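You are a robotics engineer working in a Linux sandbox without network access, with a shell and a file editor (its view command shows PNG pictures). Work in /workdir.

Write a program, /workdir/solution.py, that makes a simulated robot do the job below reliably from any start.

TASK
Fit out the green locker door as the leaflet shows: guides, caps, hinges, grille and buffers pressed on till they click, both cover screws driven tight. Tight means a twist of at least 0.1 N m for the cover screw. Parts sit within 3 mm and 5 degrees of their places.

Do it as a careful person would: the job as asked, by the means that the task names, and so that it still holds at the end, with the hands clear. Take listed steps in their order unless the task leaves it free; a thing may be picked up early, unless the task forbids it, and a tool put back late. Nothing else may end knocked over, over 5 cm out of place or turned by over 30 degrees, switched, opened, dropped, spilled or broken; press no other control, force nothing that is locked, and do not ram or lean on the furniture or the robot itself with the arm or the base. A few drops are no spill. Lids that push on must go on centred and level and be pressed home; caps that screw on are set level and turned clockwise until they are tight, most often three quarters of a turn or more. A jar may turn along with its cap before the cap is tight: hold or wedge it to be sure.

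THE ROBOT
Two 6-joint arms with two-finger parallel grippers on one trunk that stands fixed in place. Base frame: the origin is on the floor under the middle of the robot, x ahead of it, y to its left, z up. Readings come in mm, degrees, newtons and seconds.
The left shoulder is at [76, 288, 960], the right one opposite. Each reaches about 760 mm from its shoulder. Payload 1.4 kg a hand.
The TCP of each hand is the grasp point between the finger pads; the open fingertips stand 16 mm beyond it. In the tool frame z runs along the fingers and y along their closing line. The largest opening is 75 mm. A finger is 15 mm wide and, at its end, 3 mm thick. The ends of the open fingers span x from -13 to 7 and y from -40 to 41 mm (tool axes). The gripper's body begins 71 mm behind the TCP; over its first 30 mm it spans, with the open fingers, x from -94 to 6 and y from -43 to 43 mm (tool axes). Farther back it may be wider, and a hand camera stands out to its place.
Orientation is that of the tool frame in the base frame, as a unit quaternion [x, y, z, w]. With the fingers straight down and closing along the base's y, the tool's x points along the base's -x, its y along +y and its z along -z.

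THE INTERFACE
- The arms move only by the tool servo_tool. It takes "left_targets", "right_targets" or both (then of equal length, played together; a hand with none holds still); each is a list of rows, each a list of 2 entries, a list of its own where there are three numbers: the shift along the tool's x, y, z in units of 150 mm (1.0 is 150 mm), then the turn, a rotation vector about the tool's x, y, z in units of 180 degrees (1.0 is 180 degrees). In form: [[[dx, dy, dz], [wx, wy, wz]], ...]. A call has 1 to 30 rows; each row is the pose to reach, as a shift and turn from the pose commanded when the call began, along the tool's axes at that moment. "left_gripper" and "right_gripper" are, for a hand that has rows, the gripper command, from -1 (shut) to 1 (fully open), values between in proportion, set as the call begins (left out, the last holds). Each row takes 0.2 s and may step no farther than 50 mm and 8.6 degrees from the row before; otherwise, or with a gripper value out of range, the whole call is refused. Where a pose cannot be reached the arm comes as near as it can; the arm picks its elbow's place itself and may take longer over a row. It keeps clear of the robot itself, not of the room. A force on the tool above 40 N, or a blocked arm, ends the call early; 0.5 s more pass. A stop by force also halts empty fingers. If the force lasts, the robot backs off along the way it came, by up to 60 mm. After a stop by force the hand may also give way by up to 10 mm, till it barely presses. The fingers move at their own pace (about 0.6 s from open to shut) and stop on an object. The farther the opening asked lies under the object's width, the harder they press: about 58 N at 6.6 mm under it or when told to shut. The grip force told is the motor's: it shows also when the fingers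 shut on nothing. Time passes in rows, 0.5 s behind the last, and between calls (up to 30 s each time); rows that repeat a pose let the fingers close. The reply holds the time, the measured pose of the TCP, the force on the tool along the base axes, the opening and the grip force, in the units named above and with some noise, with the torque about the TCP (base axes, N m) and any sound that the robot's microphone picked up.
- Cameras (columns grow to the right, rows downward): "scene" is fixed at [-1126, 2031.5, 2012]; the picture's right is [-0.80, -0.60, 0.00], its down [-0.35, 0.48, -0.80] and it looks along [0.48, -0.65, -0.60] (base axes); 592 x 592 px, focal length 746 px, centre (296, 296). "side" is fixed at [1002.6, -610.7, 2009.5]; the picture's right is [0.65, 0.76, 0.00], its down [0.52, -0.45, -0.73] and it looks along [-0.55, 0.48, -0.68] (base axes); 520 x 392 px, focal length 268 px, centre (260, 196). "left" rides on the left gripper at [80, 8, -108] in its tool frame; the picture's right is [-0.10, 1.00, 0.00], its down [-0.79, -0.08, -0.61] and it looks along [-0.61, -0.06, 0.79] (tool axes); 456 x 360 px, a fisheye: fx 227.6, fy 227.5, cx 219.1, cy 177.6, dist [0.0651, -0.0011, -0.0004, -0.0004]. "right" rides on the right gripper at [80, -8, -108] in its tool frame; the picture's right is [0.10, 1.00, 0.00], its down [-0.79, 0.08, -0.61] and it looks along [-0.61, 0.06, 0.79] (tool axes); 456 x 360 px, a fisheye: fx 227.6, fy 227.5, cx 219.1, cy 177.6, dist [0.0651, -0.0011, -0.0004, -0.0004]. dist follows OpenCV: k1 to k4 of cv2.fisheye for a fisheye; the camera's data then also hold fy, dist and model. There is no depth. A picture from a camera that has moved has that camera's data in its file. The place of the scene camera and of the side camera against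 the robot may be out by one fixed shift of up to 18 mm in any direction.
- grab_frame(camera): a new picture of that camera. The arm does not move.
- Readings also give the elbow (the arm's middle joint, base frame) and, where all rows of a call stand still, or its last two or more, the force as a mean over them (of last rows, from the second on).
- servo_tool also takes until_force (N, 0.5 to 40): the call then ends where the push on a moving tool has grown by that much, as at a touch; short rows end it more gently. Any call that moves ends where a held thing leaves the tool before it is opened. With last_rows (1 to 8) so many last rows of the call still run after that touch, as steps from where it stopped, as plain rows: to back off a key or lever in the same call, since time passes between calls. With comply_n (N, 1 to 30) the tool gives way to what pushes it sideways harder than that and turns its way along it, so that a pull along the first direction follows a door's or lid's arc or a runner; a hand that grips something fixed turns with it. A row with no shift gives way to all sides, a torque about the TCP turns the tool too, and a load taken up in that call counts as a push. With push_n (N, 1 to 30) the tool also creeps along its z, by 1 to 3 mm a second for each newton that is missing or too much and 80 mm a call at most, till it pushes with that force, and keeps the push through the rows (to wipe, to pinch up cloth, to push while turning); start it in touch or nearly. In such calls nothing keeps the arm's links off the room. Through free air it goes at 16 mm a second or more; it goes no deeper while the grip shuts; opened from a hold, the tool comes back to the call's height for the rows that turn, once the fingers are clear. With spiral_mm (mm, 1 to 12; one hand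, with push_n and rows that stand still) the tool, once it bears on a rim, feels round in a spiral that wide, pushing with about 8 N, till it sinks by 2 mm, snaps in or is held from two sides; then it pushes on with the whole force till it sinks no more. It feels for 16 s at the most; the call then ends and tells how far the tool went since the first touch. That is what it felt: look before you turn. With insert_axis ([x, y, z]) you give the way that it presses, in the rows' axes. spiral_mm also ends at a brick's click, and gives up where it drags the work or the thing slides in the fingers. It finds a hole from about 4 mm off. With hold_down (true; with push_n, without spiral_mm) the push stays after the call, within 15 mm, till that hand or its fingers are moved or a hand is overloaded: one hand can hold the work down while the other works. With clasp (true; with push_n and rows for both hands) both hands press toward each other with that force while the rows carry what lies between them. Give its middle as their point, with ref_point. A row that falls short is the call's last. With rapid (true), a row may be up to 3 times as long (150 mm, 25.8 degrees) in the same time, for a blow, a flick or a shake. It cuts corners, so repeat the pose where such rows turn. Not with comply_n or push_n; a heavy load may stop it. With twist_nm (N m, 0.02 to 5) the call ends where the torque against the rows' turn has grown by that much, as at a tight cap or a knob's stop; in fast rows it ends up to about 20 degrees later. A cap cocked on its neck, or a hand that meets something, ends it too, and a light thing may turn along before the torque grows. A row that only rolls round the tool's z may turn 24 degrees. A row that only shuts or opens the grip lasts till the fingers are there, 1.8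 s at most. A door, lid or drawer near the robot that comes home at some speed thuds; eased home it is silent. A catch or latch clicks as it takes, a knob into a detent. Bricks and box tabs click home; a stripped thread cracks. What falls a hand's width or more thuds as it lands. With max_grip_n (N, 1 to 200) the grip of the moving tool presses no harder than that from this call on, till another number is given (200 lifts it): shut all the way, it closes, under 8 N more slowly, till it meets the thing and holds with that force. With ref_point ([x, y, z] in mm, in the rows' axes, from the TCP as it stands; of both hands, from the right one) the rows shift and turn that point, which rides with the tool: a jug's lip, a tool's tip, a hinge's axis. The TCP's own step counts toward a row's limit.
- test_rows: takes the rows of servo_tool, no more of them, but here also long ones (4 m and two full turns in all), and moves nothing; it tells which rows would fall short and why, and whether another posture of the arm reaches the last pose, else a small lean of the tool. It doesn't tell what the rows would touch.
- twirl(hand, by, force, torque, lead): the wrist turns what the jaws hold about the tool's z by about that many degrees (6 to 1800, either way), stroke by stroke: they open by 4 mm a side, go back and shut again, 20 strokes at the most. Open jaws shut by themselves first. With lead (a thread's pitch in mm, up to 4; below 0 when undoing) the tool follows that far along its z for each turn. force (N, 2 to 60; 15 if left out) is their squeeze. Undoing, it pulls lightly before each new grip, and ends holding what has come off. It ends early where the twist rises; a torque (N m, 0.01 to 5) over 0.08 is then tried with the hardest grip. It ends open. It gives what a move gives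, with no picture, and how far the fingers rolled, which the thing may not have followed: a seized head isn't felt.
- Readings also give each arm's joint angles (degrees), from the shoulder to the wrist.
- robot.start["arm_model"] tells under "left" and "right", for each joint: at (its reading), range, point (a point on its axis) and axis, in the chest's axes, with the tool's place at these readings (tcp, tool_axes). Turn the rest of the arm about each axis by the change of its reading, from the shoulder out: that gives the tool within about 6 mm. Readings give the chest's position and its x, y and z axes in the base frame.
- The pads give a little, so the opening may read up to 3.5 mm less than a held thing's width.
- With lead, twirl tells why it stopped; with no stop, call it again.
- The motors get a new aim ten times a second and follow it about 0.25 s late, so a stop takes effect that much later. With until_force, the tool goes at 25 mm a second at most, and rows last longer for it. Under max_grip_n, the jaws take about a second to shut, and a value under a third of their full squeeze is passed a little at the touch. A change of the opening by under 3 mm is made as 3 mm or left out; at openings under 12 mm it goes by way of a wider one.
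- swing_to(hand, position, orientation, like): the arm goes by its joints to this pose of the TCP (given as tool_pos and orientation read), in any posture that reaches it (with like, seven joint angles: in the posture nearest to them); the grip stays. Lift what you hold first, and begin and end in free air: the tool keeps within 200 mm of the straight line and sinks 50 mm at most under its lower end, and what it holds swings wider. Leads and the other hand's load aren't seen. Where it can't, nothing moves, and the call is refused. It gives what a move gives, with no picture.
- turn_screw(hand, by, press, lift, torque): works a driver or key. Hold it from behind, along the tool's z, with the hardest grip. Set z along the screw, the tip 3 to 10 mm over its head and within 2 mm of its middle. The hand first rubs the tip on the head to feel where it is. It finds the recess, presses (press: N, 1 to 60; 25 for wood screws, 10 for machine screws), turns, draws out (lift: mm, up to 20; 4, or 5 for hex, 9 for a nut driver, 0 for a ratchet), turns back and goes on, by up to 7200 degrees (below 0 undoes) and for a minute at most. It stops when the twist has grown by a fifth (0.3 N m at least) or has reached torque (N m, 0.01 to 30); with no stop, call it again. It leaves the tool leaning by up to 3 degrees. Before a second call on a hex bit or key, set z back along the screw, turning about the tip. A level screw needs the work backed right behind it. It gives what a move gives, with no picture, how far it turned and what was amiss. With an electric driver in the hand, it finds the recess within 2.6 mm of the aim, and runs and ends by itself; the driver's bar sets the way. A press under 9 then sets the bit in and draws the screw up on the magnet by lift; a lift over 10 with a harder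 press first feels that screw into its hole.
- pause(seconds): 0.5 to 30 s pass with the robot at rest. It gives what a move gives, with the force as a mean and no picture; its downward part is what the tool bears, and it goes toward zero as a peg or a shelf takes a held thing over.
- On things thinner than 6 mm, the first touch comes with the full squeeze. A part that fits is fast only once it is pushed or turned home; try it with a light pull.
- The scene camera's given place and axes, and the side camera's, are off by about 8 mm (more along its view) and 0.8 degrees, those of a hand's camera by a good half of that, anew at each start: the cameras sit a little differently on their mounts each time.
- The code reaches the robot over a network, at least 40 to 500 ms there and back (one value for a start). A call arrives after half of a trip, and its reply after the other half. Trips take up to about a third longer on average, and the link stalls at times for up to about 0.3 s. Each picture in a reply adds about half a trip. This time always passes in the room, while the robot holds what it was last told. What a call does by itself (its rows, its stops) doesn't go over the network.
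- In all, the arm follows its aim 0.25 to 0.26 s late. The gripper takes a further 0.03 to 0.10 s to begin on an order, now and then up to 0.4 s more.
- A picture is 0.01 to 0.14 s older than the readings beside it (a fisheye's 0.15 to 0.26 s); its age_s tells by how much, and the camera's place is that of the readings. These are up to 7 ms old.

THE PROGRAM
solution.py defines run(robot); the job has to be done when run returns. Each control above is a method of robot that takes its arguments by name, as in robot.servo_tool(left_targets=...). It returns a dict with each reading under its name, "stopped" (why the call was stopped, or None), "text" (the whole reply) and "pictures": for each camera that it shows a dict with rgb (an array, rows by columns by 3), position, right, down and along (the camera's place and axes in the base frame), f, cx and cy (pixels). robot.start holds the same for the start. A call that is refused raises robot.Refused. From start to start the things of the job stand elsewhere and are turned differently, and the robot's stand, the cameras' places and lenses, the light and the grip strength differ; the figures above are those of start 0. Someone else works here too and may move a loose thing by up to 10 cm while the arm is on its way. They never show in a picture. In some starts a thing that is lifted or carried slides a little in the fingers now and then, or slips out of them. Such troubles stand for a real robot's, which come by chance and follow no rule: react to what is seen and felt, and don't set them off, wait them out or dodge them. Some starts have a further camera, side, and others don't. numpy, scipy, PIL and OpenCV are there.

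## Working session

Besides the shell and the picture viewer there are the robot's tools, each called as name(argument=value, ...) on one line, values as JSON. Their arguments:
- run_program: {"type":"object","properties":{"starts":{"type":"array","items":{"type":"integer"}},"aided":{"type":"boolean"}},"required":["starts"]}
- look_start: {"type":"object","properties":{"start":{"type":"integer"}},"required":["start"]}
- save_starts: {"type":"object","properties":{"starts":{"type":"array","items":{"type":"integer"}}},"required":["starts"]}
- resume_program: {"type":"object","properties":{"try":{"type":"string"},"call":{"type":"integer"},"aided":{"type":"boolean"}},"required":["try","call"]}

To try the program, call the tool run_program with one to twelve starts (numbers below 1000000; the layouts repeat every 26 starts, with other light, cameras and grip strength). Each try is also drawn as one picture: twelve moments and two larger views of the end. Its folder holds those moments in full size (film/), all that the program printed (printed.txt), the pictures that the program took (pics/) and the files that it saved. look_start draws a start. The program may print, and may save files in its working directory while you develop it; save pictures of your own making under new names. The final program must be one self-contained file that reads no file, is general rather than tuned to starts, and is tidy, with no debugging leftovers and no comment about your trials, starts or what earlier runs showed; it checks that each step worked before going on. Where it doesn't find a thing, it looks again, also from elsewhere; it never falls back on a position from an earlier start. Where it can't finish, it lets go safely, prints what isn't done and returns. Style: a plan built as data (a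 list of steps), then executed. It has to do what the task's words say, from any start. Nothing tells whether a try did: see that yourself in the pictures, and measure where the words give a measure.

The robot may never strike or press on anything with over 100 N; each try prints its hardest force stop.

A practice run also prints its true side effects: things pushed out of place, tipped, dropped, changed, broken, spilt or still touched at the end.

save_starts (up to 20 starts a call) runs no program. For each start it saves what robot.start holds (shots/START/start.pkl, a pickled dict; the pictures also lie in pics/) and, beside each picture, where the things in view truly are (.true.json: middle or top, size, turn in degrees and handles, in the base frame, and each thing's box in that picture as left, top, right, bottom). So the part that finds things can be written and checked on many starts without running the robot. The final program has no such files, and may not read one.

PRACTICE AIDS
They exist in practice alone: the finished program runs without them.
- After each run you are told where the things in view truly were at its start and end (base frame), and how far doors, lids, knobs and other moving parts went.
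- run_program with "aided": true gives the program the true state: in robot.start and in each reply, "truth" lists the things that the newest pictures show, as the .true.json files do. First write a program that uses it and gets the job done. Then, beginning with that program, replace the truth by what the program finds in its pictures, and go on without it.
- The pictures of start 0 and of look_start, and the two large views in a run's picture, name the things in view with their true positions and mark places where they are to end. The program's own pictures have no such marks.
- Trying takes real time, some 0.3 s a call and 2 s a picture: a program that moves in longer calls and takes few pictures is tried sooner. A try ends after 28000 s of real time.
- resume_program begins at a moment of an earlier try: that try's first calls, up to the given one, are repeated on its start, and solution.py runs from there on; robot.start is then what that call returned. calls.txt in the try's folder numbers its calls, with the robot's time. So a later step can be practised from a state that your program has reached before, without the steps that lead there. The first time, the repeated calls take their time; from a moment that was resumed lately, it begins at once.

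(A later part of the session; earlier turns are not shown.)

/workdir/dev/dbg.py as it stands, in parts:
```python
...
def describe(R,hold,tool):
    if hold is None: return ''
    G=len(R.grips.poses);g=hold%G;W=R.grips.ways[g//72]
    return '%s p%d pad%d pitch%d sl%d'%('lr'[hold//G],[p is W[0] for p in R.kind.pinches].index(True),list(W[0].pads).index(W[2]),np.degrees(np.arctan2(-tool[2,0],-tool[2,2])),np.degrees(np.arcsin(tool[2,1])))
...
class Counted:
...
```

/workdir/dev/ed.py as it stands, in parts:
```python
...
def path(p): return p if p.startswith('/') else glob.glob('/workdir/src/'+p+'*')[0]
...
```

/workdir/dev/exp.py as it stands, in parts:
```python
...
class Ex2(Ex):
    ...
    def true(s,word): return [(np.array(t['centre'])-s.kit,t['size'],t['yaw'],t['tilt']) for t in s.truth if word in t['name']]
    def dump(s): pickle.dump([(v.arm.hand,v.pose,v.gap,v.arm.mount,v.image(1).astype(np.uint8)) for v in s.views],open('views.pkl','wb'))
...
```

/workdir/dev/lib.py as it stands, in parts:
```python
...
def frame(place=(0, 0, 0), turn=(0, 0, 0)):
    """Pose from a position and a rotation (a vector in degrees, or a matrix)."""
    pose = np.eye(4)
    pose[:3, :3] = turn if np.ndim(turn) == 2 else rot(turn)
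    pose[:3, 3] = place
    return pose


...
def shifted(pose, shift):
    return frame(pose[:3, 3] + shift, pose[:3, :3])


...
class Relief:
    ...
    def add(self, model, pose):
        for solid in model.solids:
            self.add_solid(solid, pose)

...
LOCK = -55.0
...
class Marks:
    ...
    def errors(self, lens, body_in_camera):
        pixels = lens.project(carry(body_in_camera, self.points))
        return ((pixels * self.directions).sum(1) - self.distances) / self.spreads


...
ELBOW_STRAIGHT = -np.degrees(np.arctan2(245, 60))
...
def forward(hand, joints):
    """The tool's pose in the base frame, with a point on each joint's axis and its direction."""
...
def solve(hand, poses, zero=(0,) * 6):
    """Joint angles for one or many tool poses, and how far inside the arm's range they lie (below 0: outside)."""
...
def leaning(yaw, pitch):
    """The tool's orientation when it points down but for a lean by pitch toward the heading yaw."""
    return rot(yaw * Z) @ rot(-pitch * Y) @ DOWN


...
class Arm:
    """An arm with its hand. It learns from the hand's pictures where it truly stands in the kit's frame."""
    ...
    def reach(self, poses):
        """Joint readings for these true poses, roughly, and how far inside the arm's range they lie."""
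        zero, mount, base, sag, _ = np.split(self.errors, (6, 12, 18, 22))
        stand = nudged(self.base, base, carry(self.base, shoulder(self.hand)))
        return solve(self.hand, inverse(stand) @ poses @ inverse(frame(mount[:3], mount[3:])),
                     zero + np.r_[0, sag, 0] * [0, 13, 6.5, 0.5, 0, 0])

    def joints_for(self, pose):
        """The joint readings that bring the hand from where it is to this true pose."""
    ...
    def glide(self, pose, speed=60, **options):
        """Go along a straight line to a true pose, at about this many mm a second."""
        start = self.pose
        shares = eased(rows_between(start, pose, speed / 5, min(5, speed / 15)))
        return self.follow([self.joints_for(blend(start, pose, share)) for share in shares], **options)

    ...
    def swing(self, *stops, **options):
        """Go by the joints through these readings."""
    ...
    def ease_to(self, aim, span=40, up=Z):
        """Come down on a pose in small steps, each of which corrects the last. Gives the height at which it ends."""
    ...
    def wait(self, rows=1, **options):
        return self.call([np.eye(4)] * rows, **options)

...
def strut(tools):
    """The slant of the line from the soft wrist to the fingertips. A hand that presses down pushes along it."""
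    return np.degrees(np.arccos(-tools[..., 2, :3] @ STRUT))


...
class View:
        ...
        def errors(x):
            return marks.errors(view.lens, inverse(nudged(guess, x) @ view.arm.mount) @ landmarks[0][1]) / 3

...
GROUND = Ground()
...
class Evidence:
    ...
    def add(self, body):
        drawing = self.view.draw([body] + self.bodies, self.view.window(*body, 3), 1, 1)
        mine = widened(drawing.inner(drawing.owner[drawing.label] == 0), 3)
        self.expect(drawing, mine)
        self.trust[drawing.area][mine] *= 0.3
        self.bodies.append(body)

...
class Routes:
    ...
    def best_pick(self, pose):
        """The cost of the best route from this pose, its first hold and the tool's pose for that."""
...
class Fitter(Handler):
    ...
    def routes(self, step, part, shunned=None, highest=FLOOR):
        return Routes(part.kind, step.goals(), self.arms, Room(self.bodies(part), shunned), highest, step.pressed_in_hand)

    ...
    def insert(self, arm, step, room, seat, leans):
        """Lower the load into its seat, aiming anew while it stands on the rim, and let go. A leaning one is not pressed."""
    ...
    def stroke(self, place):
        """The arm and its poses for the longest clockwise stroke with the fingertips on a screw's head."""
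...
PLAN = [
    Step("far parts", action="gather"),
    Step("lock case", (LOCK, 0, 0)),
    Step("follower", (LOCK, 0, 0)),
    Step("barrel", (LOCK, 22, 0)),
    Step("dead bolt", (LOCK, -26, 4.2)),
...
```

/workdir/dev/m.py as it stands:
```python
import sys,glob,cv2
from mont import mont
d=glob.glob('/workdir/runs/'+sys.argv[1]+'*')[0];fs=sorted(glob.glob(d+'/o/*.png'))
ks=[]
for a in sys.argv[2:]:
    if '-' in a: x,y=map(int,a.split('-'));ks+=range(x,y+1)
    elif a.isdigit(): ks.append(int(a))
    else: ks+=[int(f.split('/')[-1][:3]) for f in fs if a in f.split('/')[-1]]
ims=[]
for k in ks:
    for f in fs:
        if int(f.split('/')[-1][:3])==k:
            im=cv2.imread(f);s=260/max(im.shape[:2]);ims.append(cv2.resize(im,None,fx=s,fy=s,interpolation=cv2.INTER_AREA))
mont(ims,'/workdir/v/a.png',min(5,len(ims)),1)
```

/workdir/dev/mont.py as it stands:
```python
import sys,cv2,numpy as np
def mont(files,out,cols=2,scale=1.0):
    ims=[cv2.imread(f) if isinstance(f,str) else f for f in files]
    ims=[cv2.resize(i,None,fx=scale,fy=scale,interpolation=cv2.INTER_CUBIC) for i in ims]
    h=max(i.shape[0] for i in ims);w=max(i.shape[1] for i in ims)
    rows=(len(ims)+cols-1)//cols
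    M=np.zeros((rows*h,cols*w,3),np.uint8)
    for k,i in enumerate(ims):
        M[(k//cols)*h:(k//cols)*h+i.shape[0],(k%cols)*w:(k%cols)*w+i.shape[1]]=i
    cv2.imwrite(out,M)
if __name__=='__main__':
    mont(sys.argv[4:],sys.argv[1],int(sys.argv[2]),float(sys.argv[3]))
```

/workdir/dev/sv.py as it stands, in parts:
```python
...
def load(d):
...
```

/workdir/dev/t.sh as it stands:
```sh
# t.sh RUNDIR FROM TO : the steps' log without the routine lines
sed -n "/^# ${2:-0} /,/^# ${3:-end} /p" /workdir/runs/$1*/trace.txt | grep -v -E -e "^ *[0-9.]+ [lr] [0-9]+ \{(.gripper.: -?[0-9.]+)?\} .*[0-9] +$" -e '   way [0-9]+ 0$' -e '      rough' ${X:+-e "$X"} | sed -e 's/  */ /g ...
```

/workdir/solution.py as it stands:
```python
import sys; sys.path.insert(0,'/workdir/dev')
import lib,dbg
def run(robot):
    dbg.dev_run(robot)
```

```bash
cd /workdir/dev; cat > g7.py <<'E'
import pickle,numpy as np,lib,dbg,time,sys
from lib import *
for run in sys.argv[1:]:
    f,k,n=pickle.load(open('/workdir/runs/%s/state15.pkl'%run,'rb'))
    f.ground=GROUND;print(run, f.arms[1].errors[:6], f.arms[1].errors[18:22])
    g=[p for p in f.parts if p.kind.name==PLAN[k].name and not p.fitted][0]
    R=f.routes(PLAN[k],g);E=R.ends;seen=set()
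    for i in np.argsort(E.costs):
        d=dbg.describe(R,E.holds[i],E.tools[i]);key=(d[:1],E.places[i])
        if key not in seen:
            seen.add(key);a=f.arms[d[0]=='r'];j,m=a.reach(E.tools[i].astype(float))
            print(' ',k,'%.2f'%E.costs[i],d,'goal',E.places[i],'margin %.1f strut %.0f'%(m,strut(E.tools[i])),j,'bend %.1f'%(j[2]-ELBOW_STRAIGHT), 'above %.1f'%(a.reach(shifted(E.tools[i].astype(float),15*Z))[0][2]-ELBOW_STRAIGHT))
        if len(seen)>7:break
    c,h,t=R.best_pick(g.pose);print('  pick %.1f'%c,dbg.describe(R,h,t))
E
python g7.py 042_start149 042_start127 042_start151
```

```text
042_start149 [ 0.1  0.4 -0.7  4.5 -2.8 -3.7] [0.  0.1 0.3 0.3]
  15 2.19 r p0 pad3 pitch-14 sl20 goal 5 margin 9.2 strut 32 [  14.    70.1  -43.5  -54.4   13.  -100.4] bend 32.7 above 31.7
  15 2.30 r p0 pad3 pitch-5 sl24 goal 6 margin 13.2 strut 28 [  17.4   66.1  -37.3  -58.     0.9 -102.9] bend 39.0 above 37.9
  15 2.39 r p0 pad3 pitch-19 sl15 goal 4 margin 2.7 strut 34 [ 12.3  77.1 -56.7 -45.3  19.3 -99.5] bend 19.6 above 18.0
  15 2.56 r p0 pad3 pitch5 sl27 goal 7 margin 11.9 strut 28 [  21.1   64.5  -34.7  -59.2  -11.3 -106.1] bend 41.5 above 40.5
  15 2.88 r p0 pad3 pitch0 sl32 goal 8 margin 14.0 strut 33 [  19.9   59.8  -22.4  -72.5   -7.3 -104. ] bend 53.8 above 53.2
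  15 3.30 r p0 pad3 pitch0 sl36 goal 9 margin 14.4 strut 37 [  20.4   57.4  -15.5  -80.9   -8.8 -103.6] bend 60.7 above 60.3
  15 4.02 r p0 pad3 pitch0 sl40 goal 10 margin 14.9 strut 41 [  20.8   55.8   -9.5  -89.   -10.2 -103.1] bend 66.7 above 66.4
  15 4.11 l p1 pad4 pitch44 sl32 goal 8 margin 4.7 strut 46 [-27.1  77.9 -52.  -71.8 -26.7 -63.9] bend 24.2 above 23.9
  pick 2.6 r p0 pad2 pitch0 sl0
042_start127 [ 0.1  0.2 -0.   3.4 -1.6 -0.4] [0.  0.  0.4 0.6]
  15 2.26 r p0 pad3 pitch-14 sl20 goal 5 margin 7.6 strut 32 [  14.2   71.7  -46.5  -52.    11.9 -103.9] bend 29.7 above 28.6
  15 2.31 r p0 pad3 pitch-5 sl24 goal 6 margin 11.6 strut 28 [  17.6   67.5  -39.9  -55.7   -0.1 -106.3] bend 36.3 above 35.2
  15 2.54 r p0 pad4 pitch49 sl-15 goal 4 margin 5.2 strut 42 [ 12.6  74.8 -51.2 -55.8  45.7  72.6] bend 25.1 above 23.9
  15 2.59 r p0 pad3 pitch0 sl27 goal 7 margin 10.3 strut 30 [  19.6   64.3  -33.1  -61.4   -7.  -107.7] bend 43.2 above 42.2
  15 2.89 r p0 pad3 pitch0 sl32 goal 8 margin 10.6 strut 33 [  20.1   60.9  -24.5  -70.4   -8.4 -107.4] bend 51.7 above 51.0
  15 3.31 r p0 pad3 pitch0 sl36 goal 9 margin 11.0 strut 37 [  20.5   58.5  -17.4  -78.9   -9.8 -107. ] bend 58.8 above 58.3
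  15 4.02 r p0 pad3 pitch0 sl-40 goal 10 margin 15.9 strut 41 [ 30.   67.4 -33.9 -72.1 -18.   65.6] bend 42.3 above 41.8
  15 4.11 l p1 pad4 pitch44 sl32 goal 8 margin 4.7 strut 46 [-26.9  78.  -52.2 -71.7 -27.5 -64.6] bend 24.0 above 23.7
  pick 3.0 r p0 pad3 pitch35 sl0
042_start151 [ 0.1 -0.4  0.5  3.   0.3 -1.8] [0.1 0.1 0.3 1. ]
  15 0.99 r p0 pad2 pitch0 sl7 goal 2 margin 11.8 strut 13 [  9.4  65.5 -40.2 -37.   -0.9 -97.8] bend 36.0 above 34.5
  15 1.10 r p0 pad2 pitch-9 sl3 goal 1 margin 6.0 strut 21 [  5.9  71.6 -49.9 -30.6   9.9 -94.6] bend 26.3 above 24.7
  15 1.29 r p0 pad2 pitch0 sl11 goal 3 margin 20.1 strut 16 [  9.6  60.2 -29.2 -46.6  -1.6 -97.9] bend 47.0 above 45.9
  15 1.63 r p0 pad2 pitch0 sl-15 goal 4 margin 15.6 strut 19 [ 20.1  63.3 -34.9 -46.5  -6.2  72. ] bend 41.3 above 40.1
  15 1.95 r p0 pad2 pitch0 sl-20 goal 5 margin 23.2 strut 22 [ 20.6  59.1 -25.6 -55.3  -7.7  71.9] bend 50.7 above 49.7
  15 2.26 r p0 pad3 pitch5 sl-24 goal 6 margin 34.5 strut 25 [ 19.5  53.1 -13.7 -66.7  -3.8  73.7] bend 62.6 above 61.7
  15 2.56 r p0 pad3 pitch5 sl-27 goal 7 margin 41.4 strut 28 [ 20.   50.5  -7.  -74.6  -5.3  73.8] bend 69.2 above 68.5
  15 2.88 r p0 pad3 pitch0 sl-32 goal 8 margin 44.1 strut 33 [ 22.2  50.5  -4.5 -79.1 -12.4  72.2] bend 71.7 above 71.2
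  pick 3.0 r p0 pad1 pitch46 sl-7
```

```bash
cd /workdir; ls runs/042_start149/pics | sort -n | tail -130 | grep png | tr '\n' ' '; ls shots | head -50 | tr '\n' ' '; python - <<'E'
import json,glob
for f in glob.glob('/workdir/shots/*/pics/*scene*.true.json')[:1]+glob.glob('/workdir/shots/*/*scene*.true.json')[:1]:
    d=json.load(open(f)); 
    for t in (d if isinstance(d,list) else d.get('things',d)):
        if 'grille' in str(t): print(t)
E
```

```text
1434_right.png 1436_right.png 1438_right.png 1451_right.png 1453_right.png 1456_right.png 1459_right.png 1470_right.png 1472_right.png 1475_right.png 1478_right.png 1491_right.png 1494_right.png 1497_right.png 1499_right.png 1502_right.png 1504_right.png 1507_right.png 1520_right.png 1533_right.png 1536_right.png 1539_right.png 1541_right.png 1543_right.png 1555_right.png 1561_right.png 1572_right.png 1584_right.png 1596_right.png 1598_right.png 1600_right.png 1603_right.png 1605_right.png 1616_right.png 1618_right.png 1627_right.png 1629_right.png 1640_right.png 1642_right.png 1657_right.png 1659_right.png 1667_right.png 1670_right.png 1684_right.png 1686_right.png 1697_right.png 1700_right.png 1710_right.png 1713_right.png 1722_right.png 1725_right.png 1734_right.png 1737_right.png 1748_right.png 1750_right.png 1761_right.png 1764_right.png 1775_right.png 1778_right.png 1789_right.png 1791_right.png 1799_right.png 1802_right.png 1810_right.png 1813_right.png 0 1 10 11 12 13 14 15 16 17 18 19 2 20 21 22 23 24 25 3 4 5 6 7 8 9 
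```

```bash
cd /workdir; cat > dev/raw.py <<'E'
import sys,glob,cv2,numpy as np
from mont import mont
d=glob.glob('/workdir/runs/'+sys.argv[1]+'*')[0]
calls=[int(l.split()[0]) for l in open(d+'/calls.txt') if 'grab_frame' in l]
pics=sorted((p for p in glob.glob(d+'/pics/*.png') if not p.split('/')[-1].startswith('000')),key=lambda p:int(p.split('/')[-1].split('_')[0]))
print(len(calls),len(pics))
ims=[]
for a in sys.argv[2:]:
    c,*box=map(int,a.split(','));k=int(np.argmin(np.abs(np.array(calls)-c)))-len(calls)
    im=cv2.imread(pics[k]);print(c,calls[k],pics[k])
    if box: x,y,h=box;im=im[max(0,y-h):y+h,max(0,x-h):x+h]
    s=600/max(im.shape[:2]);ims.append(cv2.resize(im,None,fx=s,fy=s,interpolation=cv2.INTER_CUBIC))
mont(ims,'/workdir/v/a.png',min(2,len(ims)),1)
E
cd dev; python raw.py 042_start149 1303 1496 1458 1445
```

```text
247 247
1303 1303 /workdir/runs/042_start149/pics/1376_right.png
1496 1496 /workdir/runs/042_start149/pics/1572_right.png
1458 1458 /workdir/runs/042_start149/pics/1533_right.png
1445 1445 /workdir/runs/042_start149/pics/1520_right.png
```

View /workdir/v/a.png

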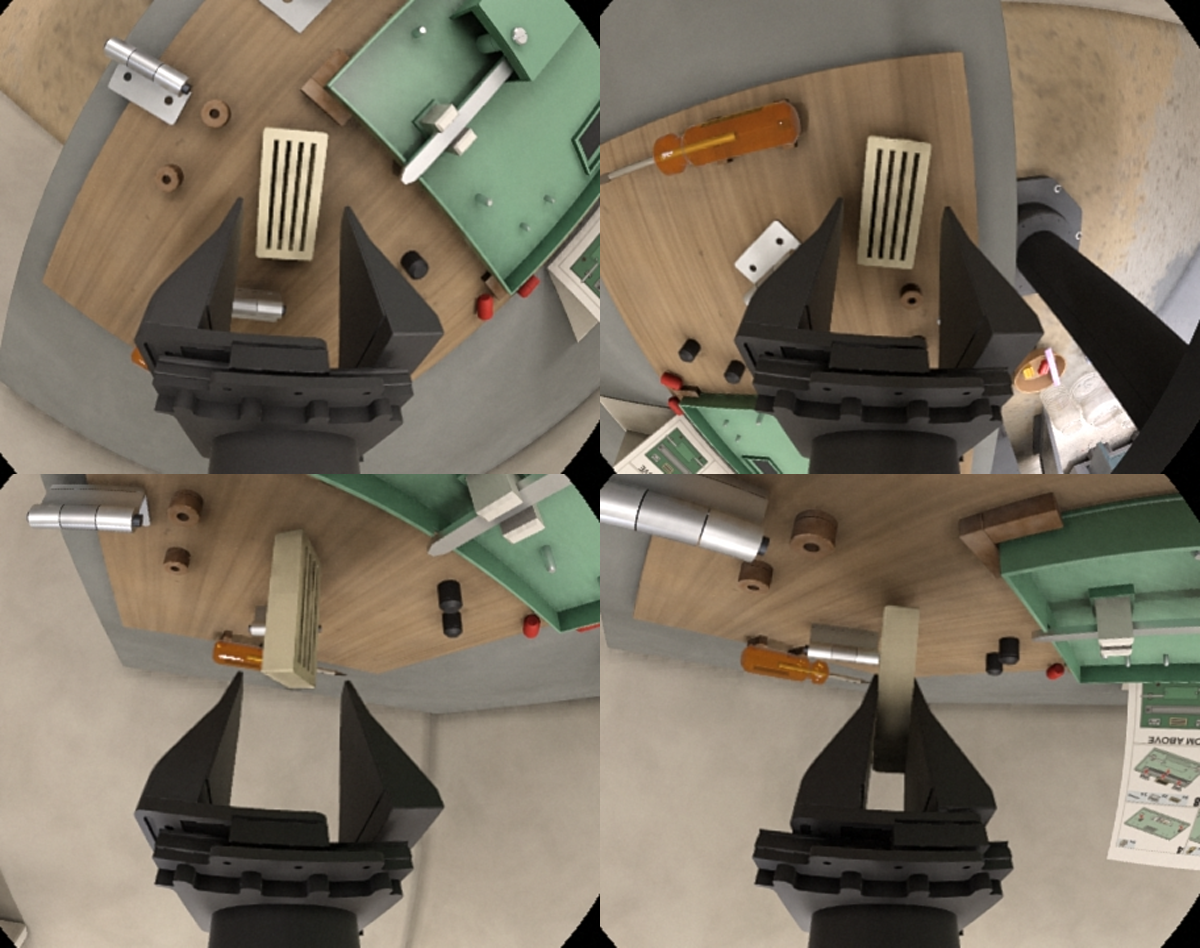

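```bash
cd /workdir; for s in 149 151 127 88; do echo == $s; grep "^# [0-9]\|MISHAP" runs/042_start$s/trace.txt | grep -B1 MISHAP | grep -v "^--" | cut -c1-110 | sed 's/ call.*//' | tr '\n' ';' | sed 's/;#/\n#/g; s/ MISHAP//g'; echo; done
```

```text
== 149
# 3 fit barrel;  the barrel sits badly in the fingers
# 5 fit rod guide;  the rod guide sits badly in the fingers
# 6 fit rod guide;  the rod guide sits badly in the fingers;  the rod guide does not lie as it did;  the rod guide does not lie as it did;  stopped in row 3 (right hand): the force on the tool passed its limit at 40 N (the readings are from 
# 11 fit cover screw;  the cover screw does not lie as it did;  the cover screw sits badly in the fingers
# 12 fit cover screw;  the hand touched something above the cover screw;  the cover screw sits badly in the fingers;  the cover screw does not lie as it did
# 13 drive cover screw;  the fingers did not meet what they were shut on
# 15 fit grille;  the grille does not lie as it did;  the grille does not lie as it did;  the grille sits badly in the fingers;
== 151
# 3 fit barrel;  the barrel does not lie as it did
# 12 fit cover screw;  the cover screw does not lie as it did
# 20 fit push cap;  the push cap does not lie as it did
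# 22 fit buffer;  the buffer does not lie as it did;
== 127
# 0 gather far parts;  the push cap does not lie as it did;  the fingers missed the push cap
# 4 fit dead bolt;  the dead bolt does not lie as it did
# 8 fit latch rod;  stopped in row 6 (left hand): the held thing left the tool; the commanded pose is now the measured on;  the latch rod sits badly in the fingers
# 11 fit cover screw;  the cover screw sits badly in the fingers
# 12 fit cover screw;  the cover screw sits badly in the fingers;  the cover screw does not lie as it did
# 13 drive cover screw;  the fingers did not meet what they were shut on;  a cover screw was out of its hole
# 17 fit hinge;  the hinge sits badly in the fingers;
== 88
# 7 fit latch rod;  the latch rod does not lie as it did
# 17 fit hinge;  the hinge sits badly in the fingers;  the hinge does not lie as it did
# 22 fit buffer;  the buffer does not lie as it did;
```

```bash
cd /workdir; X='look|eased|^    [a-z ]* \[|way' W=150 sh dev/t.sh 042_start151 11 12 | grep -v "^ *[0-9.]* [lr] [0-9]* {}" | cut -c1-150 | head -110
```

```text
# 11 fit cover screw call 576 real 768 cpu 221
 fetch 3.2 [79.2 -344.9 4.8] r p0 pad4 pitch39 sl0
 recheck True 9/0.29/0.63 [-0. 1.3 0.1 -0.2 -0.1 -1. ] 5/0.04/0.41 p55
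1051.6 r 4 {1.5} [70.7 -347.9 16. ] F [-9.6 5.5 4.2] g26.1 
 deliver None [-143.7 239.5 0. ]
 inhand False 12/1.26/1.40 [0.7 -0.2 1. -0.1 -0.5 0.2] 12/1.26/1.44 [1.7 -0.5 1.5 -1.1 -4. -0.7] p56
 fetch 0.5 [-143.5 240.3 10.8] r p0 pad2 pitch29 sl0
 recheck True 10/0.67/0.65 [1.6 0.2 0.1 -0.4 0.4 -0.3] 7/0.25/0.67 p57
 deliver 0 [-55. 68. 28.4]
 inhand False 4/0.77/0.33 [-0.1 -0.1 -0.1 0.3 3. -0.2] 3/0.50/0.28 [2. 0.7 -0.9 1.1 3.6 -0.4] p58
1112.1 r 10 {3.0} [-55.8 68.4 59.8] F [6.1 2.6 4.9] g9.4 
 height [-0.9 0.1 5.9 -0.2 3.4 0.2]
1113.6 r 4 {1.0} [-55.8 68.5 59.9] F [4.3 2. 3.4] g9.4 
 height [-1.5 -0.2 6.7 -0.2 3.4 0.3]
 inhand False 4/0.78/0.24 [0.1 -0.1 -0.2 0.2 2.2 -0.3] 4/0.80/0.28 [0.2 0.6 -2.1 1.3 8.5 -0.6] p59
1122.1 r 10 {3.0} [-55.2 68.6 59.2] F [2.4 0.2 6.2] g9.4 
 height [0.6 0.3 6.3 -0.1 0.2 -0.2]
1123.5 r 4 {1.0} [-55. 68.5 59.2] F [4.2 0.5 4.1] g9.4 
 height [1.1 0.2 7.5 -0.2 -0.1 -0.2]
 inhand False 4/0.71/0.27 [-0.2 -0. -0.1 0.3 3.7 -0.3] 4/0.61/0.39 [3.7 1.1 -1.7 1.9 -2.5 0.7] p60
1133.1 r 10 {3.0} [-56.6 68.3 60. ] F [-2.7 -0.9 4.5] g9.4 
 height [-1.2 -0.1 7.4 -0.1 0.4 0.3]
1150.5 r 10 {8.0, spiral_mm: 8} [-53.7 66.3 58.3] F [5.1 3.9 10.1] g9.4 the right tool went since the first touch: [1.4, -0.3, -0.4]
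 height [0.2 -1.1 5.7 2.2 4.1 -0.5]
1151.9 r 4 {1.0} [-53.2 65.8 59. ] F [8.6 5.2 5. ] g9.4 
 height [-0.5 -0.3 7.8 2.7 3.9 -0.2]
 inhand False 8/1.05/0.73 [-1.9 -0.3 -0. 0.1 3.1 -0.3] 10/1.00/0.96 [-4.3 -0.2 -0. 0.1 16.7 -0.6] p61
1160.2 r 10 {3.0} [-54.5 68.6 58.5] F [7.6 2.2 7.6] g9.4 
 height [-0. -1. 6.1 -2.4 0.8 1.1]
1161.6 r 4 {1.0} [-54.2 68.8 58.7] F [-8.7 -5.2 1.3] g9.4 
 height [0.8 -1.3 7.5 -2.4 0.6 1.1]
 inhand False 5/0.91/0.40 [-0.3 -0.2 -0. 0.3 2.5 -0.1] 7/0.83/0.71 [-4. -0.1 1.8 -0.6 14.4 -0.1] p62
1169.3 r 10 {3.0} [-55.5 69. 59.3] F [7.7 2.7 5.6] g9.4 
 height [-1.3 0.1 7.2 0.2 2.5 -0. ]
1174.6 r 10 {8.0, spiral_mm: 8} [-54.4 68.5 52.4] F [0.3 -1.1 4.3] g9.4 it sank and bears again, or is held from two sides went since the first touch:
 height [0.2 -0.4 0.2 0.2 1.6 -0. ]
1176.1 r 4 {1.0} [-54.4 68.5 52.4] F [6.3 2.8 5.7] g9.4 
 height [1.3 -1.2 1.5 0.1 1.4 -0.2]
 inspect False False 6/0.37/0.52 [0.5 0.2 0.2 -0.1 0.1 0. ] 11/0.52/0.95 [0.4 -0.1 3.5 0.1 0.5 0. ] p63
 inspect False False 9/0.17/0.42 [1.3 0.1 0.2 -0.1 0.5 0. ] 26/0.75/1.04 [3.7 0.3 -1.4 3.3 7.8 0. ] p64
 inspect False False 12/0.03/0.41 [0.8 0.2 0. 0. 0.1 0. ] 38/0.71/1.04 [4. -0.3 -1.3 -2.5 -1.3 0. ] p65
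 fetch 0.7 [-51. 67.7 38.5] r p0 pad3 pitch2 sl0
 recheck True 8/0.64/0.63 [0.2 0.1 0.2 1.2 0.2 0. ] 2/-0.06/0.31 p66
 deliver 0 [-55. 68. 28.4]
 inhand False 4/-0.08/0.79 [0.4 -0.7 0.2 0.1 0.2 0.1] 2/-0.29/0.49 [-0.8 4.5 3.7 10.5 2.4 0.1] p67
1240.7 r 10 {3.0} [-55.3 71.2 62.2] F [-4.5 -2. 5.8] g9.4 
 height [0.4 1.6 5.7 0.2 0.1 0.7]
1242.2 r 4 {1.0} [-55.1 71.3 62.3] F [-8.1 -4.1 3.2] g9.4 
 height [0.9 1.6 6.6 0.4 0.1 0.7]
 inhand False 3/0.17/0.49 [0.2 -1. 0.1 -1. 0.7 0.2] 3/0.15/0.50 [0. -1.8 -1.6 0.5 2.4 0.6] p68
1250.6 r 10 {3.0} [-55.7 69.3 61.8] F [0.4 1. 5.1] g9.4 
 height [-0.4 -0.8 6.3 -1.1 1.2 -0.1]
1252.1 r 4 {1.0} [-55.9 69.3 61.6] F [0. -0.1 2.2] g9.4 
 height [-1. -0.7 7. -1.1 1.3 -0.2]
 inhand False 4/-0.02/0.75 [0.1 0.1 -0.1 -1.6 -0.3 0. ] 2/-0.04/0.44 [-0.2 0.4 -1.2 3. 1.4 0.5] p69
1263.1 r 10 {3.0} [-55.4 69.6 61.7] F [6. 2.3 6.6] g9.4 
 height [0.4 0.8 6.7 -1. -0.2 0.2]
1280.3 r 10 {8.0, spiral_mm: 8} [-53.3 67.3 61.5] F [3.1 4.3 10.9] g9.4 the right tool went since the first touch: [1.3, -0.4, 0.0]
 height [2. 0.1 6.5 2.4 0.9 -0.2]
1281.8 r 4 {1.0} [-53.6 66.9 61.8] F [6.4 5.1 4.3] g9.4 
 height [1.8 1.8 8. 2.9 0.8 -0. ]
 inhand False 3/-0.33/0.77 [-0.5 -0.2 -0. 0.4 0.8 -0.1] 2/-0.44/0.69 [-0.6 1.6 -1. 10. 3. 0.2] p70
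1290.4 r 10 {3.0} [-54. 69.4 61.5] F [2.1 -0.7 7.4] g9.4 
 height [1.7 -0.9 6.6 -3.4 -0.1 0.9]
1291.8 r 4 {1.0} [-53.8 69.6 61.9] F [-0.3 -0.1 4.1] g9.4 
 height [1.9 -1.2 7.9 -3.4 -0.1 0.8]
 inhand False 3/-0.09/0.62 [0.1 0.4 -0. 1.1 0.3 -0.2] 2/-0.12/0.43 [-1. 4.3 1.1 13.9 3.8 -0.3] p71
1300.3 r 10 {3.0} [-56.3 68.9 61.3] F [-6. -2. 6.9] g9.4 
 height [-0.6 0.6 6.4 1.1 0.3 0.2]
1316.3 r 10 {8.0, spiral_mm: 8} [-58.4 67.6 54.3] F [0.1 0.8 2. ] g9.4 it sank and bears again, or is held from two sides went since the first touch: 
 height [-4. 0.6 -0.5 3.9 3. 1.9]
1317.7 r 4 {1.0} [-58.6 67.7 54. ] F [-3.2 -0.9 4.6] g9.4 
 height [-4.6 1. 0.2 4.2 3.2 2. ]
 inspect False False 1/-0.06/0.18 [-0.7 -0.1 -0.1 0.2 -0.3 0. ] 14/0.62/1.20 [-4.3 0.6 0.4 4.2 -1.1 0. ] p72
 inspect False False 9/0.43/0.34 [-1.4 -0.5 -0.2 0.4 -0.7 0. ] 27/0.81/1.03 [-4. 0.2 -0.8 7.8 0.4 0. ] p73
 inspect False False 18/0.50/0.49 [-1.6 -0.2 -0.3 0.2 -0.8 0. ] 39/0.84/0.95 [-4. 0. -0.7 4.1 -0.6 0. ] p74
 fetch 0.7 [-59. 68. 39.2] r p0 pad3 pitch4 sl0
 recheck True 15/0.79/1.18 [-0. -0. 0. 0.4 -1.8 -0.1] 5/0.52/0.52 p75
 deliver 0 [-55. 68. 28.4]
 inhand True 4/0.21/0.52 [0.8 -0.5 0.1 -0.8 -1.1 0.1] 9/0.24/1.02 [0.7 -1.2 -1.6 -2.9 9.3 0.3] p76
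1368.2 r 10 {3.0} [-59.3 68.6 61.9] F [-8.8 -4.1 2.7] g9.6 
 height [-4.3 -0.7 3.8 -3.3 9.3 1.4]
1370.4 r 8 {9.0} [-60.1 68.2 60.2] F [-4.3 -2. 7.9] g9.6 
 height [-5.1 -1.2 2.1 -3.3 9.4 1.4]
1371.8 r 4 {1.0} [-59.1 68.6 62.1] F [-11.2 -5.5 3. ] g9.6 
 height [-4.2 -1. 4.7 -3.3 9.2 1.3]
 inhand False 7/0.30/0.80 [-0.3 0.4 -0. -0.2 -0.1 0.4] 7/0.10/0.83 [-2.9 0.9 1.3 1.3 5. 1.3] p77
1386.1 r 10 {3.0} [-59.9 67.5 61.9] F [-3.7 -2.3 6.4] g9.6 
 height [-0.2 0.2 4.1 -0.2 -0.3 0.4]
1388.3 r 8 {9.0} [-58.6 68.4 58.9] F [-2.2 -0.8 7.9] g9.6 
 height [1.3 1.2 1.1 0. -0.6 0.2]
1389.8 r 4 {1.0} [-58.4 68.8 57.8] F [-2.2 -0.5 1.8] g9.6 
 height [1.2 1.8 -0. 0.4 -0.5 0.1]
 inspect True False 11/0.83/0.84 [-0.2 0. -0.1 0.1 0.1 0. ] 12/0.70/0.96 [-1.7 0.1 2.1 2.6 0.7 0. ] p78
# 12 fit cover screw call 800 real 1061 cpu 251
```

```bash
cd /workdir/dev; python m.py 042_start151 58 59 60 61 62 63 64 65 66 67 68 71 72 73 74 75 76 77 78 79
```

```text
(no output)
```

View /workdir/v/a.png

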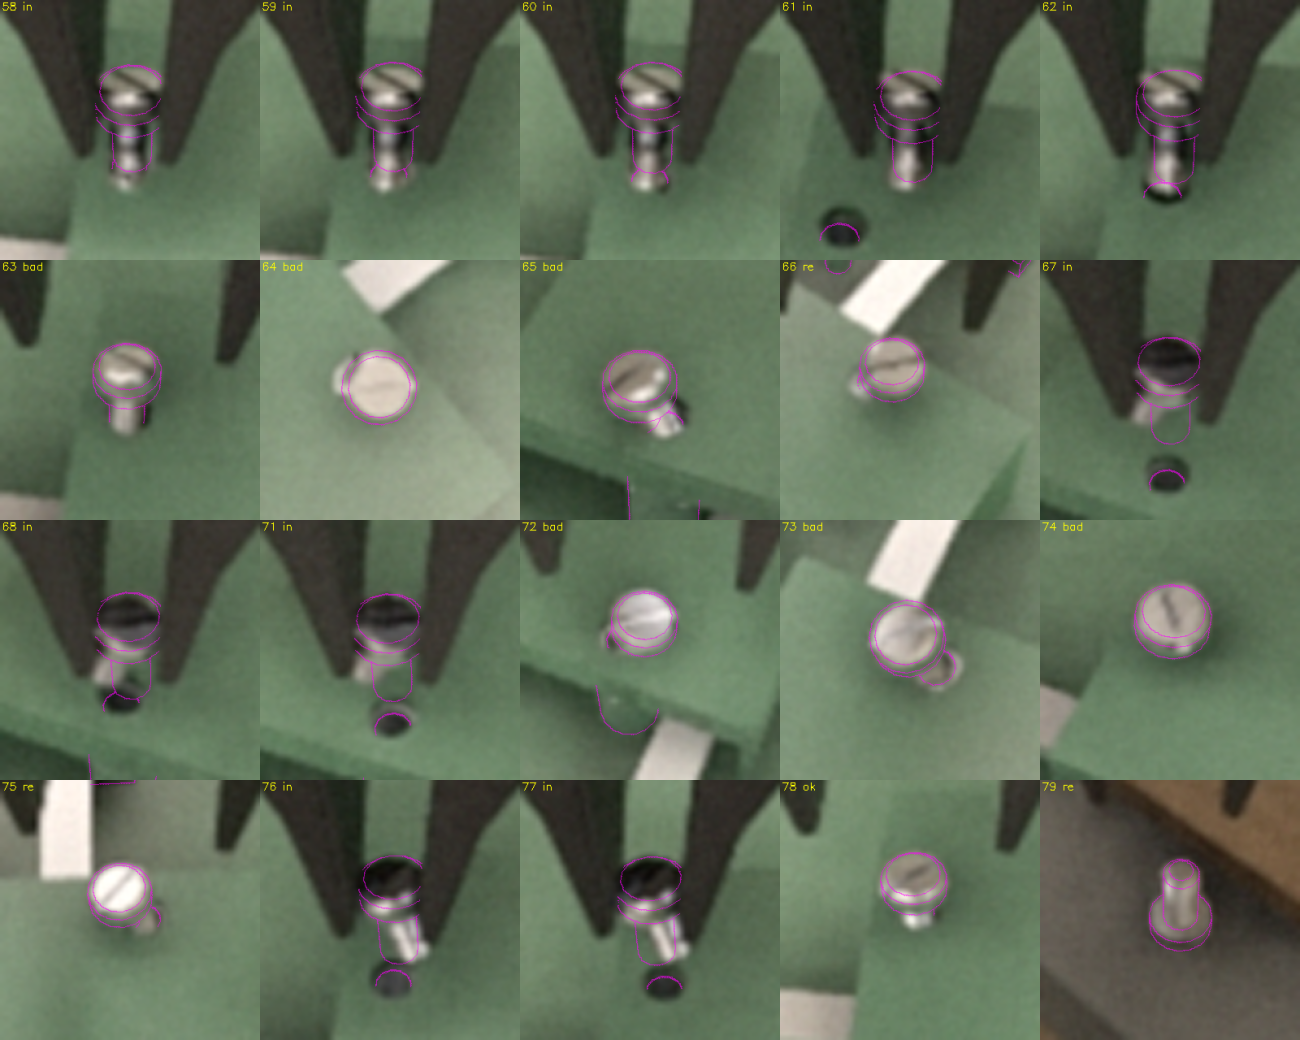

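```bash
cd /workdir; for s in 149 127; do echo == $s; awk '/^# 13/,/^# 14/' runs/042_start$s/trace.txt | grep -v "way\|look\|eased" | grep -B7 -A14 "MISHAP the fingers" | cut -c1-150 | sed 's/  */ /g; s/Mz [-0-9.]* //'; awk '/^# 13/,/^# 15/' runs/042_start$s/trace.txt | grep "stroke\|heads\|MISHAP\|^#\|pic" | cut -c1-100 | sed 's/\[.*//' | tr '\n' ';' | sed 's/  */ /g; s/stroke //g'; echo; done
```

```text
== 149
 stroke 2280.0 0 [-1.2 -1.7 -0.6 0. 0.1 -0.2]
2562.9 r 20 {} [-54.3 65. 58.5] F [-12.4 -5.7 0. ] gap 22.5 0.1 
2564.2 r 1 {} [-56. 64.1 56.4] F [6. 2.3 1.2] gap 22.5 0.1 
2565.4 r 1 {} [-53.3 65.7 57.1] F [-13.1 -6. -0.7] gap 22.5 0.0 
2566.7 r 1 {} [-54.9 65. 55.4] F [-11.4 -4.7 0.1] gap 22.5 0.1 
2568.5 r 3 {'gripper': -1.0} [-57.1 64.1 57.8] F [-7.2 -4.1 2.8] gap 0.0 37.6 
2570.3 r 3 {'gripper': -0.41} [-59.2 64.6 57.7] F [9.3 4.2 6. ] gap 21.9 0.0 
 MISHAP the fingers did not meet what they were shut on
2572.9 r 8 {} [-57.8 65.4 75.9] F [-5.8 -3.4 -1.5] gap 22.1 0.0 
2574.8 r 4 {'gripper': -0.41} [-54.6 63.6 71.5] F [-4.3 -2.5 -1.2] gap 22.1 0.0 
 heads 7/0.76/0.87 2/0.76/0.08 0/0.31/-0.04 0/-0.07/-0.02
 pic 91 call 1140
2577.0 r 1 {} [-54.8 63.5 72.3] F [3.3 1.5 1. ] gap 22.1 0.0 
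2578.2 r 1 {} [-55.9 62.9 65.6] F [9.5 3.9 0. ] gap 22.1 0.0 
2579.4 r 1 {} [-50. 67.8 71.1] F [-11. -5.9 -0.6] gap 22.1 0.1 
2580.8 r 2 {} [-59. 62.4 59.9] F [13.4 6.5 -1.4] gap 22.1 0.2 
2582.0 r 1 {} [-56.2 64.1 61.8] F [ 8.7 4.6 -1.1] gap 22.1 0.0 
2583.1 r 1 {} [-55.3 64.6 61.4] F [-3.1 -1.8 -2. ] gap 22.1 0.1 
2584.3 r 1 {} [-55.1 64.8 60.4] F [8.6 4. 0.8] gap 22.1 0.0 
2585.6 r 1 {} [-53.8 65.5 61.3] F [-2.7 -1.5 1. ] gap 22.1 0.1 
2586.8 r 1 {} [-54.7 64.9 58.2] F [3. 1.7 2.2] gap 22.1 0.1 
2588.2 r 1 {} [-53. 65.7 54.8] F [8.7 4.9 3.3] gap 21.9 0.0 
# 13 drive cover screw call 979 real 1386 cpu 308; heads 0/-0.33/0.24 1/-0.12/0.27 1/0.11/0.11 0/-0.01/-0.05; pic 90 call 982; 120.0 0 ; 240.0 0 ; 360.0 0 ; 480.0 0 ; 600.0 0 ; 720.0 0 ; 840.0 0 ; 960.0 0 ; 1080.0 0 ; 1200.0 0 ; 1320.0 0 ; 1440.0 0 ; 1560.0 0 ; 1680.0 0 ; 1800.0 0 ; 1920.0 0 ; 2040.0 0 ; 2160.0 0 ; 2280.0 0 ; MISHAP the fingers did not meet what they were shut on; heads 7/0.76/0.87 2/0.76/0.08 0/0.31/-0.04 0/-0.07/-0.02; pic 91 call 1140; 37.5 1 ; 67.5 2 ; heads 9/0.85/1.00 2/0.65/0.11 1/0.19/0.10 0/-0.22/0.03; pic 92 call 1168;# 14 drive cover screw call 1168 real 1780 cpu 312; heads 1/-0.26/0.17 6/0.33/0.49 12/0.72/0.91 15/0.88/1.21; pic 93 call 1170; 180.0 0 ; 360.0 0 ; 540.0 0 ; 720.0 0 ; 900.0 0 ; 1080.0 0 ; 1260.0 0 ; 1440.0 0 ; 1620.0 0 ; 1800.0 0 ; 1980.0 0 ; 2160.0 0 ; 2212.5 1 ; 2242.5 2 ; heads 11/0.66/1.28 6/0.55/0.62 5/0.34/0.39 4/0.04/0.38; pic 94 call 1291;# 15 fit grille call 1291 real 2067 cpu 316;
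== 127
1591.0 r 1 {} [-51.4 67.1 61.1] F [4.2 2.7 1. ] gap 22.4 0.0 
1591.8 r 1 {} [-55.9 64.2 55.4] F [ 1.4 0.8 -0.5] gap 22.4 0.0 
1592.7 r 1 {} [-53.3 65.7 58. ] F [-12.5 -6.7 0.4] gap 22.4 0.1 
1593.5 r 1 {} [-55.6 64.4 54.1] F [9.3 4.4 3.2] gap 22.4 0.5 
1594.3 r 1 {} [-55. 64.2 54.7] F [-12.2 -5.8 -1.1] gap 22.4 0.1 
1595.7 r 3 {'gripper': -1.0} [-54.5 64.6 55.5] F [-10.6 -5.6 0.5] gap 0.0 36.3 
1597.1 r 3 {'gripper': -0.41} [-54. 64.9 57.9] F [-12.2 -6.6 0.5] gap 22.0 0.0 
 MISHAP the fingers did not meet what they were shut on
1598.9 r 6 {} [-58.1 62.5 68.4] F [10.1 5.2 -1.7] gap 22.0 0.0 
1600.5 r 4 {'gripper': -0.41} [-56.6 63.3 69.8] F [5.6 1.4 0.1] gap 22.0 0.0 
 heads 0/-0.30/0.04 -1/-0.50/-0.05 -3/-0.75/-0.18 -2/-0.96/0.02
 pic 89 call 961
1606.6 r 24 {'gripper': 1.0} [-80.3 48.1 110.3] F [11.3 5.4 -1.1] gap 75.0 0.0 
1609.7 r 12 {'gripper': 1.0} [-56.5 26. 71.2] F [-7.7 -3.3 0.6] gap 75.0 0.0 
1611.9 r 8 {'gripper': 1.0} [-50.3 23.8 43.8] F [-2.8 -0.6 2.2] gap 75.0 0.1 
1614.0 r 5 {} [-51.3 23.1 69.3] F [ 0.5 1. -2.8] gap 75.0 0.0 
1619.4 r 24 {'gripper': 1.0} [-36.6 83.9 98.2] F [9.2 4.3 0.1] gap 75.0 0.0 
1621.4 r 7 {'gripper': 1.0} [-42.2 80.8 61.8] F [-4.7 -3.3 1.9] gap 75.0 0.0 
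1626.9 r 22 {'gripper': 1.0} [-54.8 69.1 65. ] F [-12.6 -3.8 0.4] gap 75.0 0.0 
 rough cover screw [-50. 61. 0.] 0.19
 cover screw [-51. 63. 41.] False 43/0.38/0.88 t63 43/0.38/0.88 t63 24/0.18/0.63 t127
 rough cover screw [-80. 133. 0.] 0.33
# 13 drive cover screw call 940 real 1096 cpu 254; heads 0/0.04/0.09 -2/-0.15/-0.19 0/-0.49/0.04 -4/-0.79/-0.16; pic 88 call 942; MISHAP the fingers did not meet what they were shut on; heads 0/-0.30/0.04 -1/-0.50/-0.05 -3/-0.75/-0.18 -2/-0.96/0.02; pic 89 call 961; pic 90 call 1077; pic 91 call 1090; pic 92 call 1103; MISHAP a cover screw was out of its hole; heads 0/-0.39/0.19 0/-0.13/0.08 5/0.26/0.49 12/0.71/0.93; pic 93 call 1107; 112.5 0 ; 225.0 0 ; 337.5 0 ; 450.0 0 ; 562.5 0 ; 675.0 0 ; 787.5 0 ; 900.0 0 ; 1012.5 0 ; 1125.0 0 ; 1237.5 0 ; 1350.0 0 ; 1462.5 0 ; 1575.0 0 ; 1687.5 0 ; 1800.0 0 ; 1912.5 0 ; 2025.0 0 ; 2137.5 0 ; 2220.0 1 ; 2250.0 2 ; heads 10/0.72/0.87 4/0.63/0.30 3/0.08/0.40 2/-0.37/0.32; pic 94 call 1292;# 14 drive cover screw call 1292 real 1620 cpu 319; heads 1/-0.42/0.23 6/0.27/0.54 12/0.67/0.97 16/0.89/1.53; pic 95 call 1294; 187.5 0 ; 375.0 0 ; 562.5 0 ; 750.0 0 ; 937.5 0 ; 1125.0 0 ; 1312.5 0 ; 1500.0 0 ; 1687.5 0 ; 1875.0 0 ; 2062.5 0 ; 2197.5 1 ; 2227.5 2 ; heads 14/0.50/1.53 9/0.48/0.76 6/0.23/0.58 4/-0.09/0.56; pic 96 call 1418;# 15 fit grille call 1418 real 1859 cpu 322;
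```

```bash
cd /workdir/dev; cat > g8.py <<'E'
import pickle,numpy as np,lib,dbg,time,sys
from lib import *
for run in ['042_start149','042_start151']:
    f,k,n=pickle.load(open('/workdir/runs/%s/state15.pkl'%run,'rb'))
    for y in (68,-68):
        arm,tools=f.stroke((LOCK,y,25.6));j,m=arm.reach(tools)
        print(run,y,arm.hand,len(tools),j[0],j[-1],m[[0,len(m)//2,-1]],strut(tools[0]))
E
python g8.py
cat > t_creep.py <<'E'
import sys; sys.path.insert(0,'/workdir/dev')
import lib,dbg,pickle,numpy as np
from lib import *
POST=[[14,62,-43.5,-46.4,13,-100.4],[30,66,-50,-30,-5,-60],[9.4,57,-40,-29,-1,-98],[20,30,15,-55,0,0]]
def run(robot):
    R=dbg.Counted(robot);arm=Arm(R,'right');L=[];rng=np.random.default_rng(1)
    left=Arm(R,'left');left.swing(solve('left',frame((200,450,980),leaning(0,-5)))[0])
    call=arm.call
    def logged(rows,opening=None,**o):
        j0=arm.joints.copy();T=forward('right',j0)[0]@rows[-1];want=solve('right',T)[0]-solve('right',forward('right',j0)[0])[0]
        r=call(rows,opening,**o);L.append((tag[0],len(rows),j0,want,arm.joints-j0,arm.pose,arm.force));return r
    arm.call=logged;tag=['']
    for p,j in enumerate(POST):
        aim=forward('right',np.array(j,float))[0]
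        for rep in range(4):
            tag[0]=('go',p,rep);arm.swing(arm.joints_for(shifted(aim,40*Z)));arm.glide(shifted(aim,9*Z+rng.normal(size=3)*(2,2,.5)),40,still=3)
            tag[0]=('ease',p,rep);arm.ease_to(aim)
            tag[0]=('wait',p,rep);arm.wait(3)
    pickle.dump(L,open('L.pkl','wb'))
E
cp t_creep.py ../solution.py
```

```text
042_start149 68 right 17 [ 29.6  65.6 -47.9 -34.8  23.9  61. ] [ 35.3  67.4 -51.6 -30.8 -18.9 -60.3] [ 6.7 20.6  4.8] 14.611142184531305
042_start149 -68 right 25 [ 22.6  56.5 -30.3 -30.9   7.2  85.3] [ 14.9  54.5 -26.5 -32.6  -1.5 -87. ] [18.5  8.2 21.7] 5.388857815472182
042_start151 68 right 26 [ 32.1  48.7 -14.9 -37.1  -0.6  89.4] [ 20.2  48.3 -14.  -38.    0.7 -86.2] [28.6 12.5 31.8] 10.388857815470887
042_start151 -68 right 26 [ 15.5  39.5   1.7 -44.5  -0.8  91. ] [  2.4  39.9   1.1 -44.6   0.4 -83.4] [27.  31.2 34.6] 10.388857815470924
```

run_program(starts=[149,127])

```text
start 149: the program ran to its end; ended at 258 s after 167 calls; force stops 0; side effects: none; picture: runs/043_start149/film.png
truly, at the start (base frame, mm): lock case middle [450.0, 149.0, 757.0], turned 177.0 degrees; latch follower middle [369.0, 230.0, 754.0], turned 154.0 degrees; profile barrel middle [597.0, 184.0, 765.0], turned -74.0 degrees; dead bolt middle [652.0, 215.0, 764.0], turned 102.0 degrees; flat latch rod middle [590.0, 275.0, 766.0], turned 0.0 degrees; flat latch rod middle [590.0, 325.0, 766.0], turned 0.0 degrees; green lock cover middle [439.0, -473.0, 768.0], turned 94.0 degrees; door stiffener middle [423.0, -70.0, 760.0], turned -90.0 degrees; rod guide middle [367.0, 78.0, 748.0], turned 136.0 degrees; push cap middle [605.0, -281.0, 761.0], turned 80.0 degrees; door buffer middle [697.0, -263.0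, 759.0], turned -117.0 degrees; clip-on hinge middle [392.0, -303.0, 765.0], turned 7.0 degrees; cover screw middle [445.0, -258.0, 756.0], turned 58.0 degrees; rod guide middle [442.0, 301.0, 760.0], turned 130.0 degrees; push cap middle [643.0, -308.0, 761.0], turned -146.0 degrees; door buffer middle [719.0, -220.0, 759.0], turned -173.0 degrees
truly, at the end (base frame, mm): lock case middle [450.0, 149.0, 757.0], turned 177.0 degrees; latch follower middle [369.0, 230.0, 754.0], turned 154.0 degrees; profile barrel middle [597.0, 184.0, 765.0], turned -74.0 degrees; dead bolt middle [652.0, 215.0, 764.0], turned 102.0 degrees; flat latch rod middle [590.0, 275.0, 766.0], turned 0.0 degrees; flat latch rod middle [590.0, 325.0, 766.0], turned 0.0 degrees; green lock cover middle [439.0, -473.0, 768.0], turned 94.0 degrees; door stiffener middle [432.0, -41.0, 760.0], turned -90.0 degrees; rod guide middle [367.0, 78.0, 748.0], turned 136.0 degrees; push cap middle [605.0, -281.0, 761.0], turned 80.0 degrees; clip-on hinge middle [392.0, -303.0, 765.0], turned 7.0 degrees; cover screw middle [445.0, -258.0, 756.0], turned 58.0 degrees; rod guide middle [442.0, 301.0, 760.0], turned 130.0 degrees; push cap middle [643.0, -308.0, 761.0], turned -146.0 degrees; clip-on hinge middle [532.0, -386.0, 765.0], turned 33.0 degrees; cover screw middle [379.0, -273.0, 744.0], turned -177.0 degrees

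start 127: the program ran to its end; ended at 196 s after 173 calls; force stops 0; side effects: none; picture: runs/043_start127/film.png
truly, at the start (base frame, mm): lock case middle [410.0, 195.0, 757.0], turned -40.0 degrees; latch follower middle [525.0, 208.0, 766.0], turned -10.0 degrees; profile barrel middle [568.0, 202.0, 765.0], turned -22.0 degrees; dead bolt middle [606.0, 143.0, 764.0], turned 51.0 degrees; flat latch rod middle [590.0, 275.0, 766.0], turned 0.0 degrees; flat latch rod middle [590.0, 325.0, 766.0], turned 0.0 degrees; green lock cover middle [490.0, -405.0, 768.0], turned 0.0 degrees; door stiffener middle [423.0, -70.0, 760.0], turned -90.0 degrees; rod guide middle [462.0, 292.0, 760.0], turned -54.0 degrees; push cap middle [720.0, -110.0, 761.0], turned 50.0 degrees; door buffer middle [751.0, -377.0, 747.0], turned 49.0 degrees; clip-on hinge middle [503.0, -315.0, 765.0], turned -90.0 degrees; cover screw middle [449.0, -356.0, 756.0], turned -129.0 degrees; rod guide middle [547.0, 128.0, 760.0], turned -156.0 degrees; push cap middle [743.0, -245.0, 748.0], turned -110.0 degrees; door buffer middle [621.0, -313.0, 759.0], turned 99.0 degrees
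truly, at the end (base frame, mm): lock case middle [410.0, 195.0, 757.0], turned -40.0 degrees; latch follower middle [525.0, 208.0, 766.0], turned -10.0 degrees; profile barrel middle [568.0, 202.0, 765.0], turned -22.0 degrees; dead bolt middle [606.0, 143.0, 764.0], turned 51.0 degrees; flat latch rod middle [590.0, 275.0, 766.0], turned 0.0 degrees; flat latch rod middle [590.0, 325.0, 766.0], turned 0.0 degrees; green lock cover middle [490.0, -405.0, 768.0], turned 0.0 degrees; door stiffener middle [423.0, -70.0, 760.0], turned -90.0 degrees; rod guide middle [462.0, 292.0, 760.0], turned -54.0 degrees; door buffer middle [751.0, -377.0, 747.0], turned 49.0 degrees; clip-on hinge middle [503.0, -315.0, 765.0], turned -90.0 degrees; cover screw middle [449.0, -356.0, 756.0], turned -129.0 degrees; rod guide middle [547.0, 128.0, 760.0], turned -156.0 degrees; door buffer middle [621.0, -313.0, 759.0], turned 99.0 degrees; clip-on hinge middle [567.0, -346.0, 765.0], turned 0.0 degrees; cover screw middle [358.0, -366.0, 744.0], turned 111.0 degrees
```

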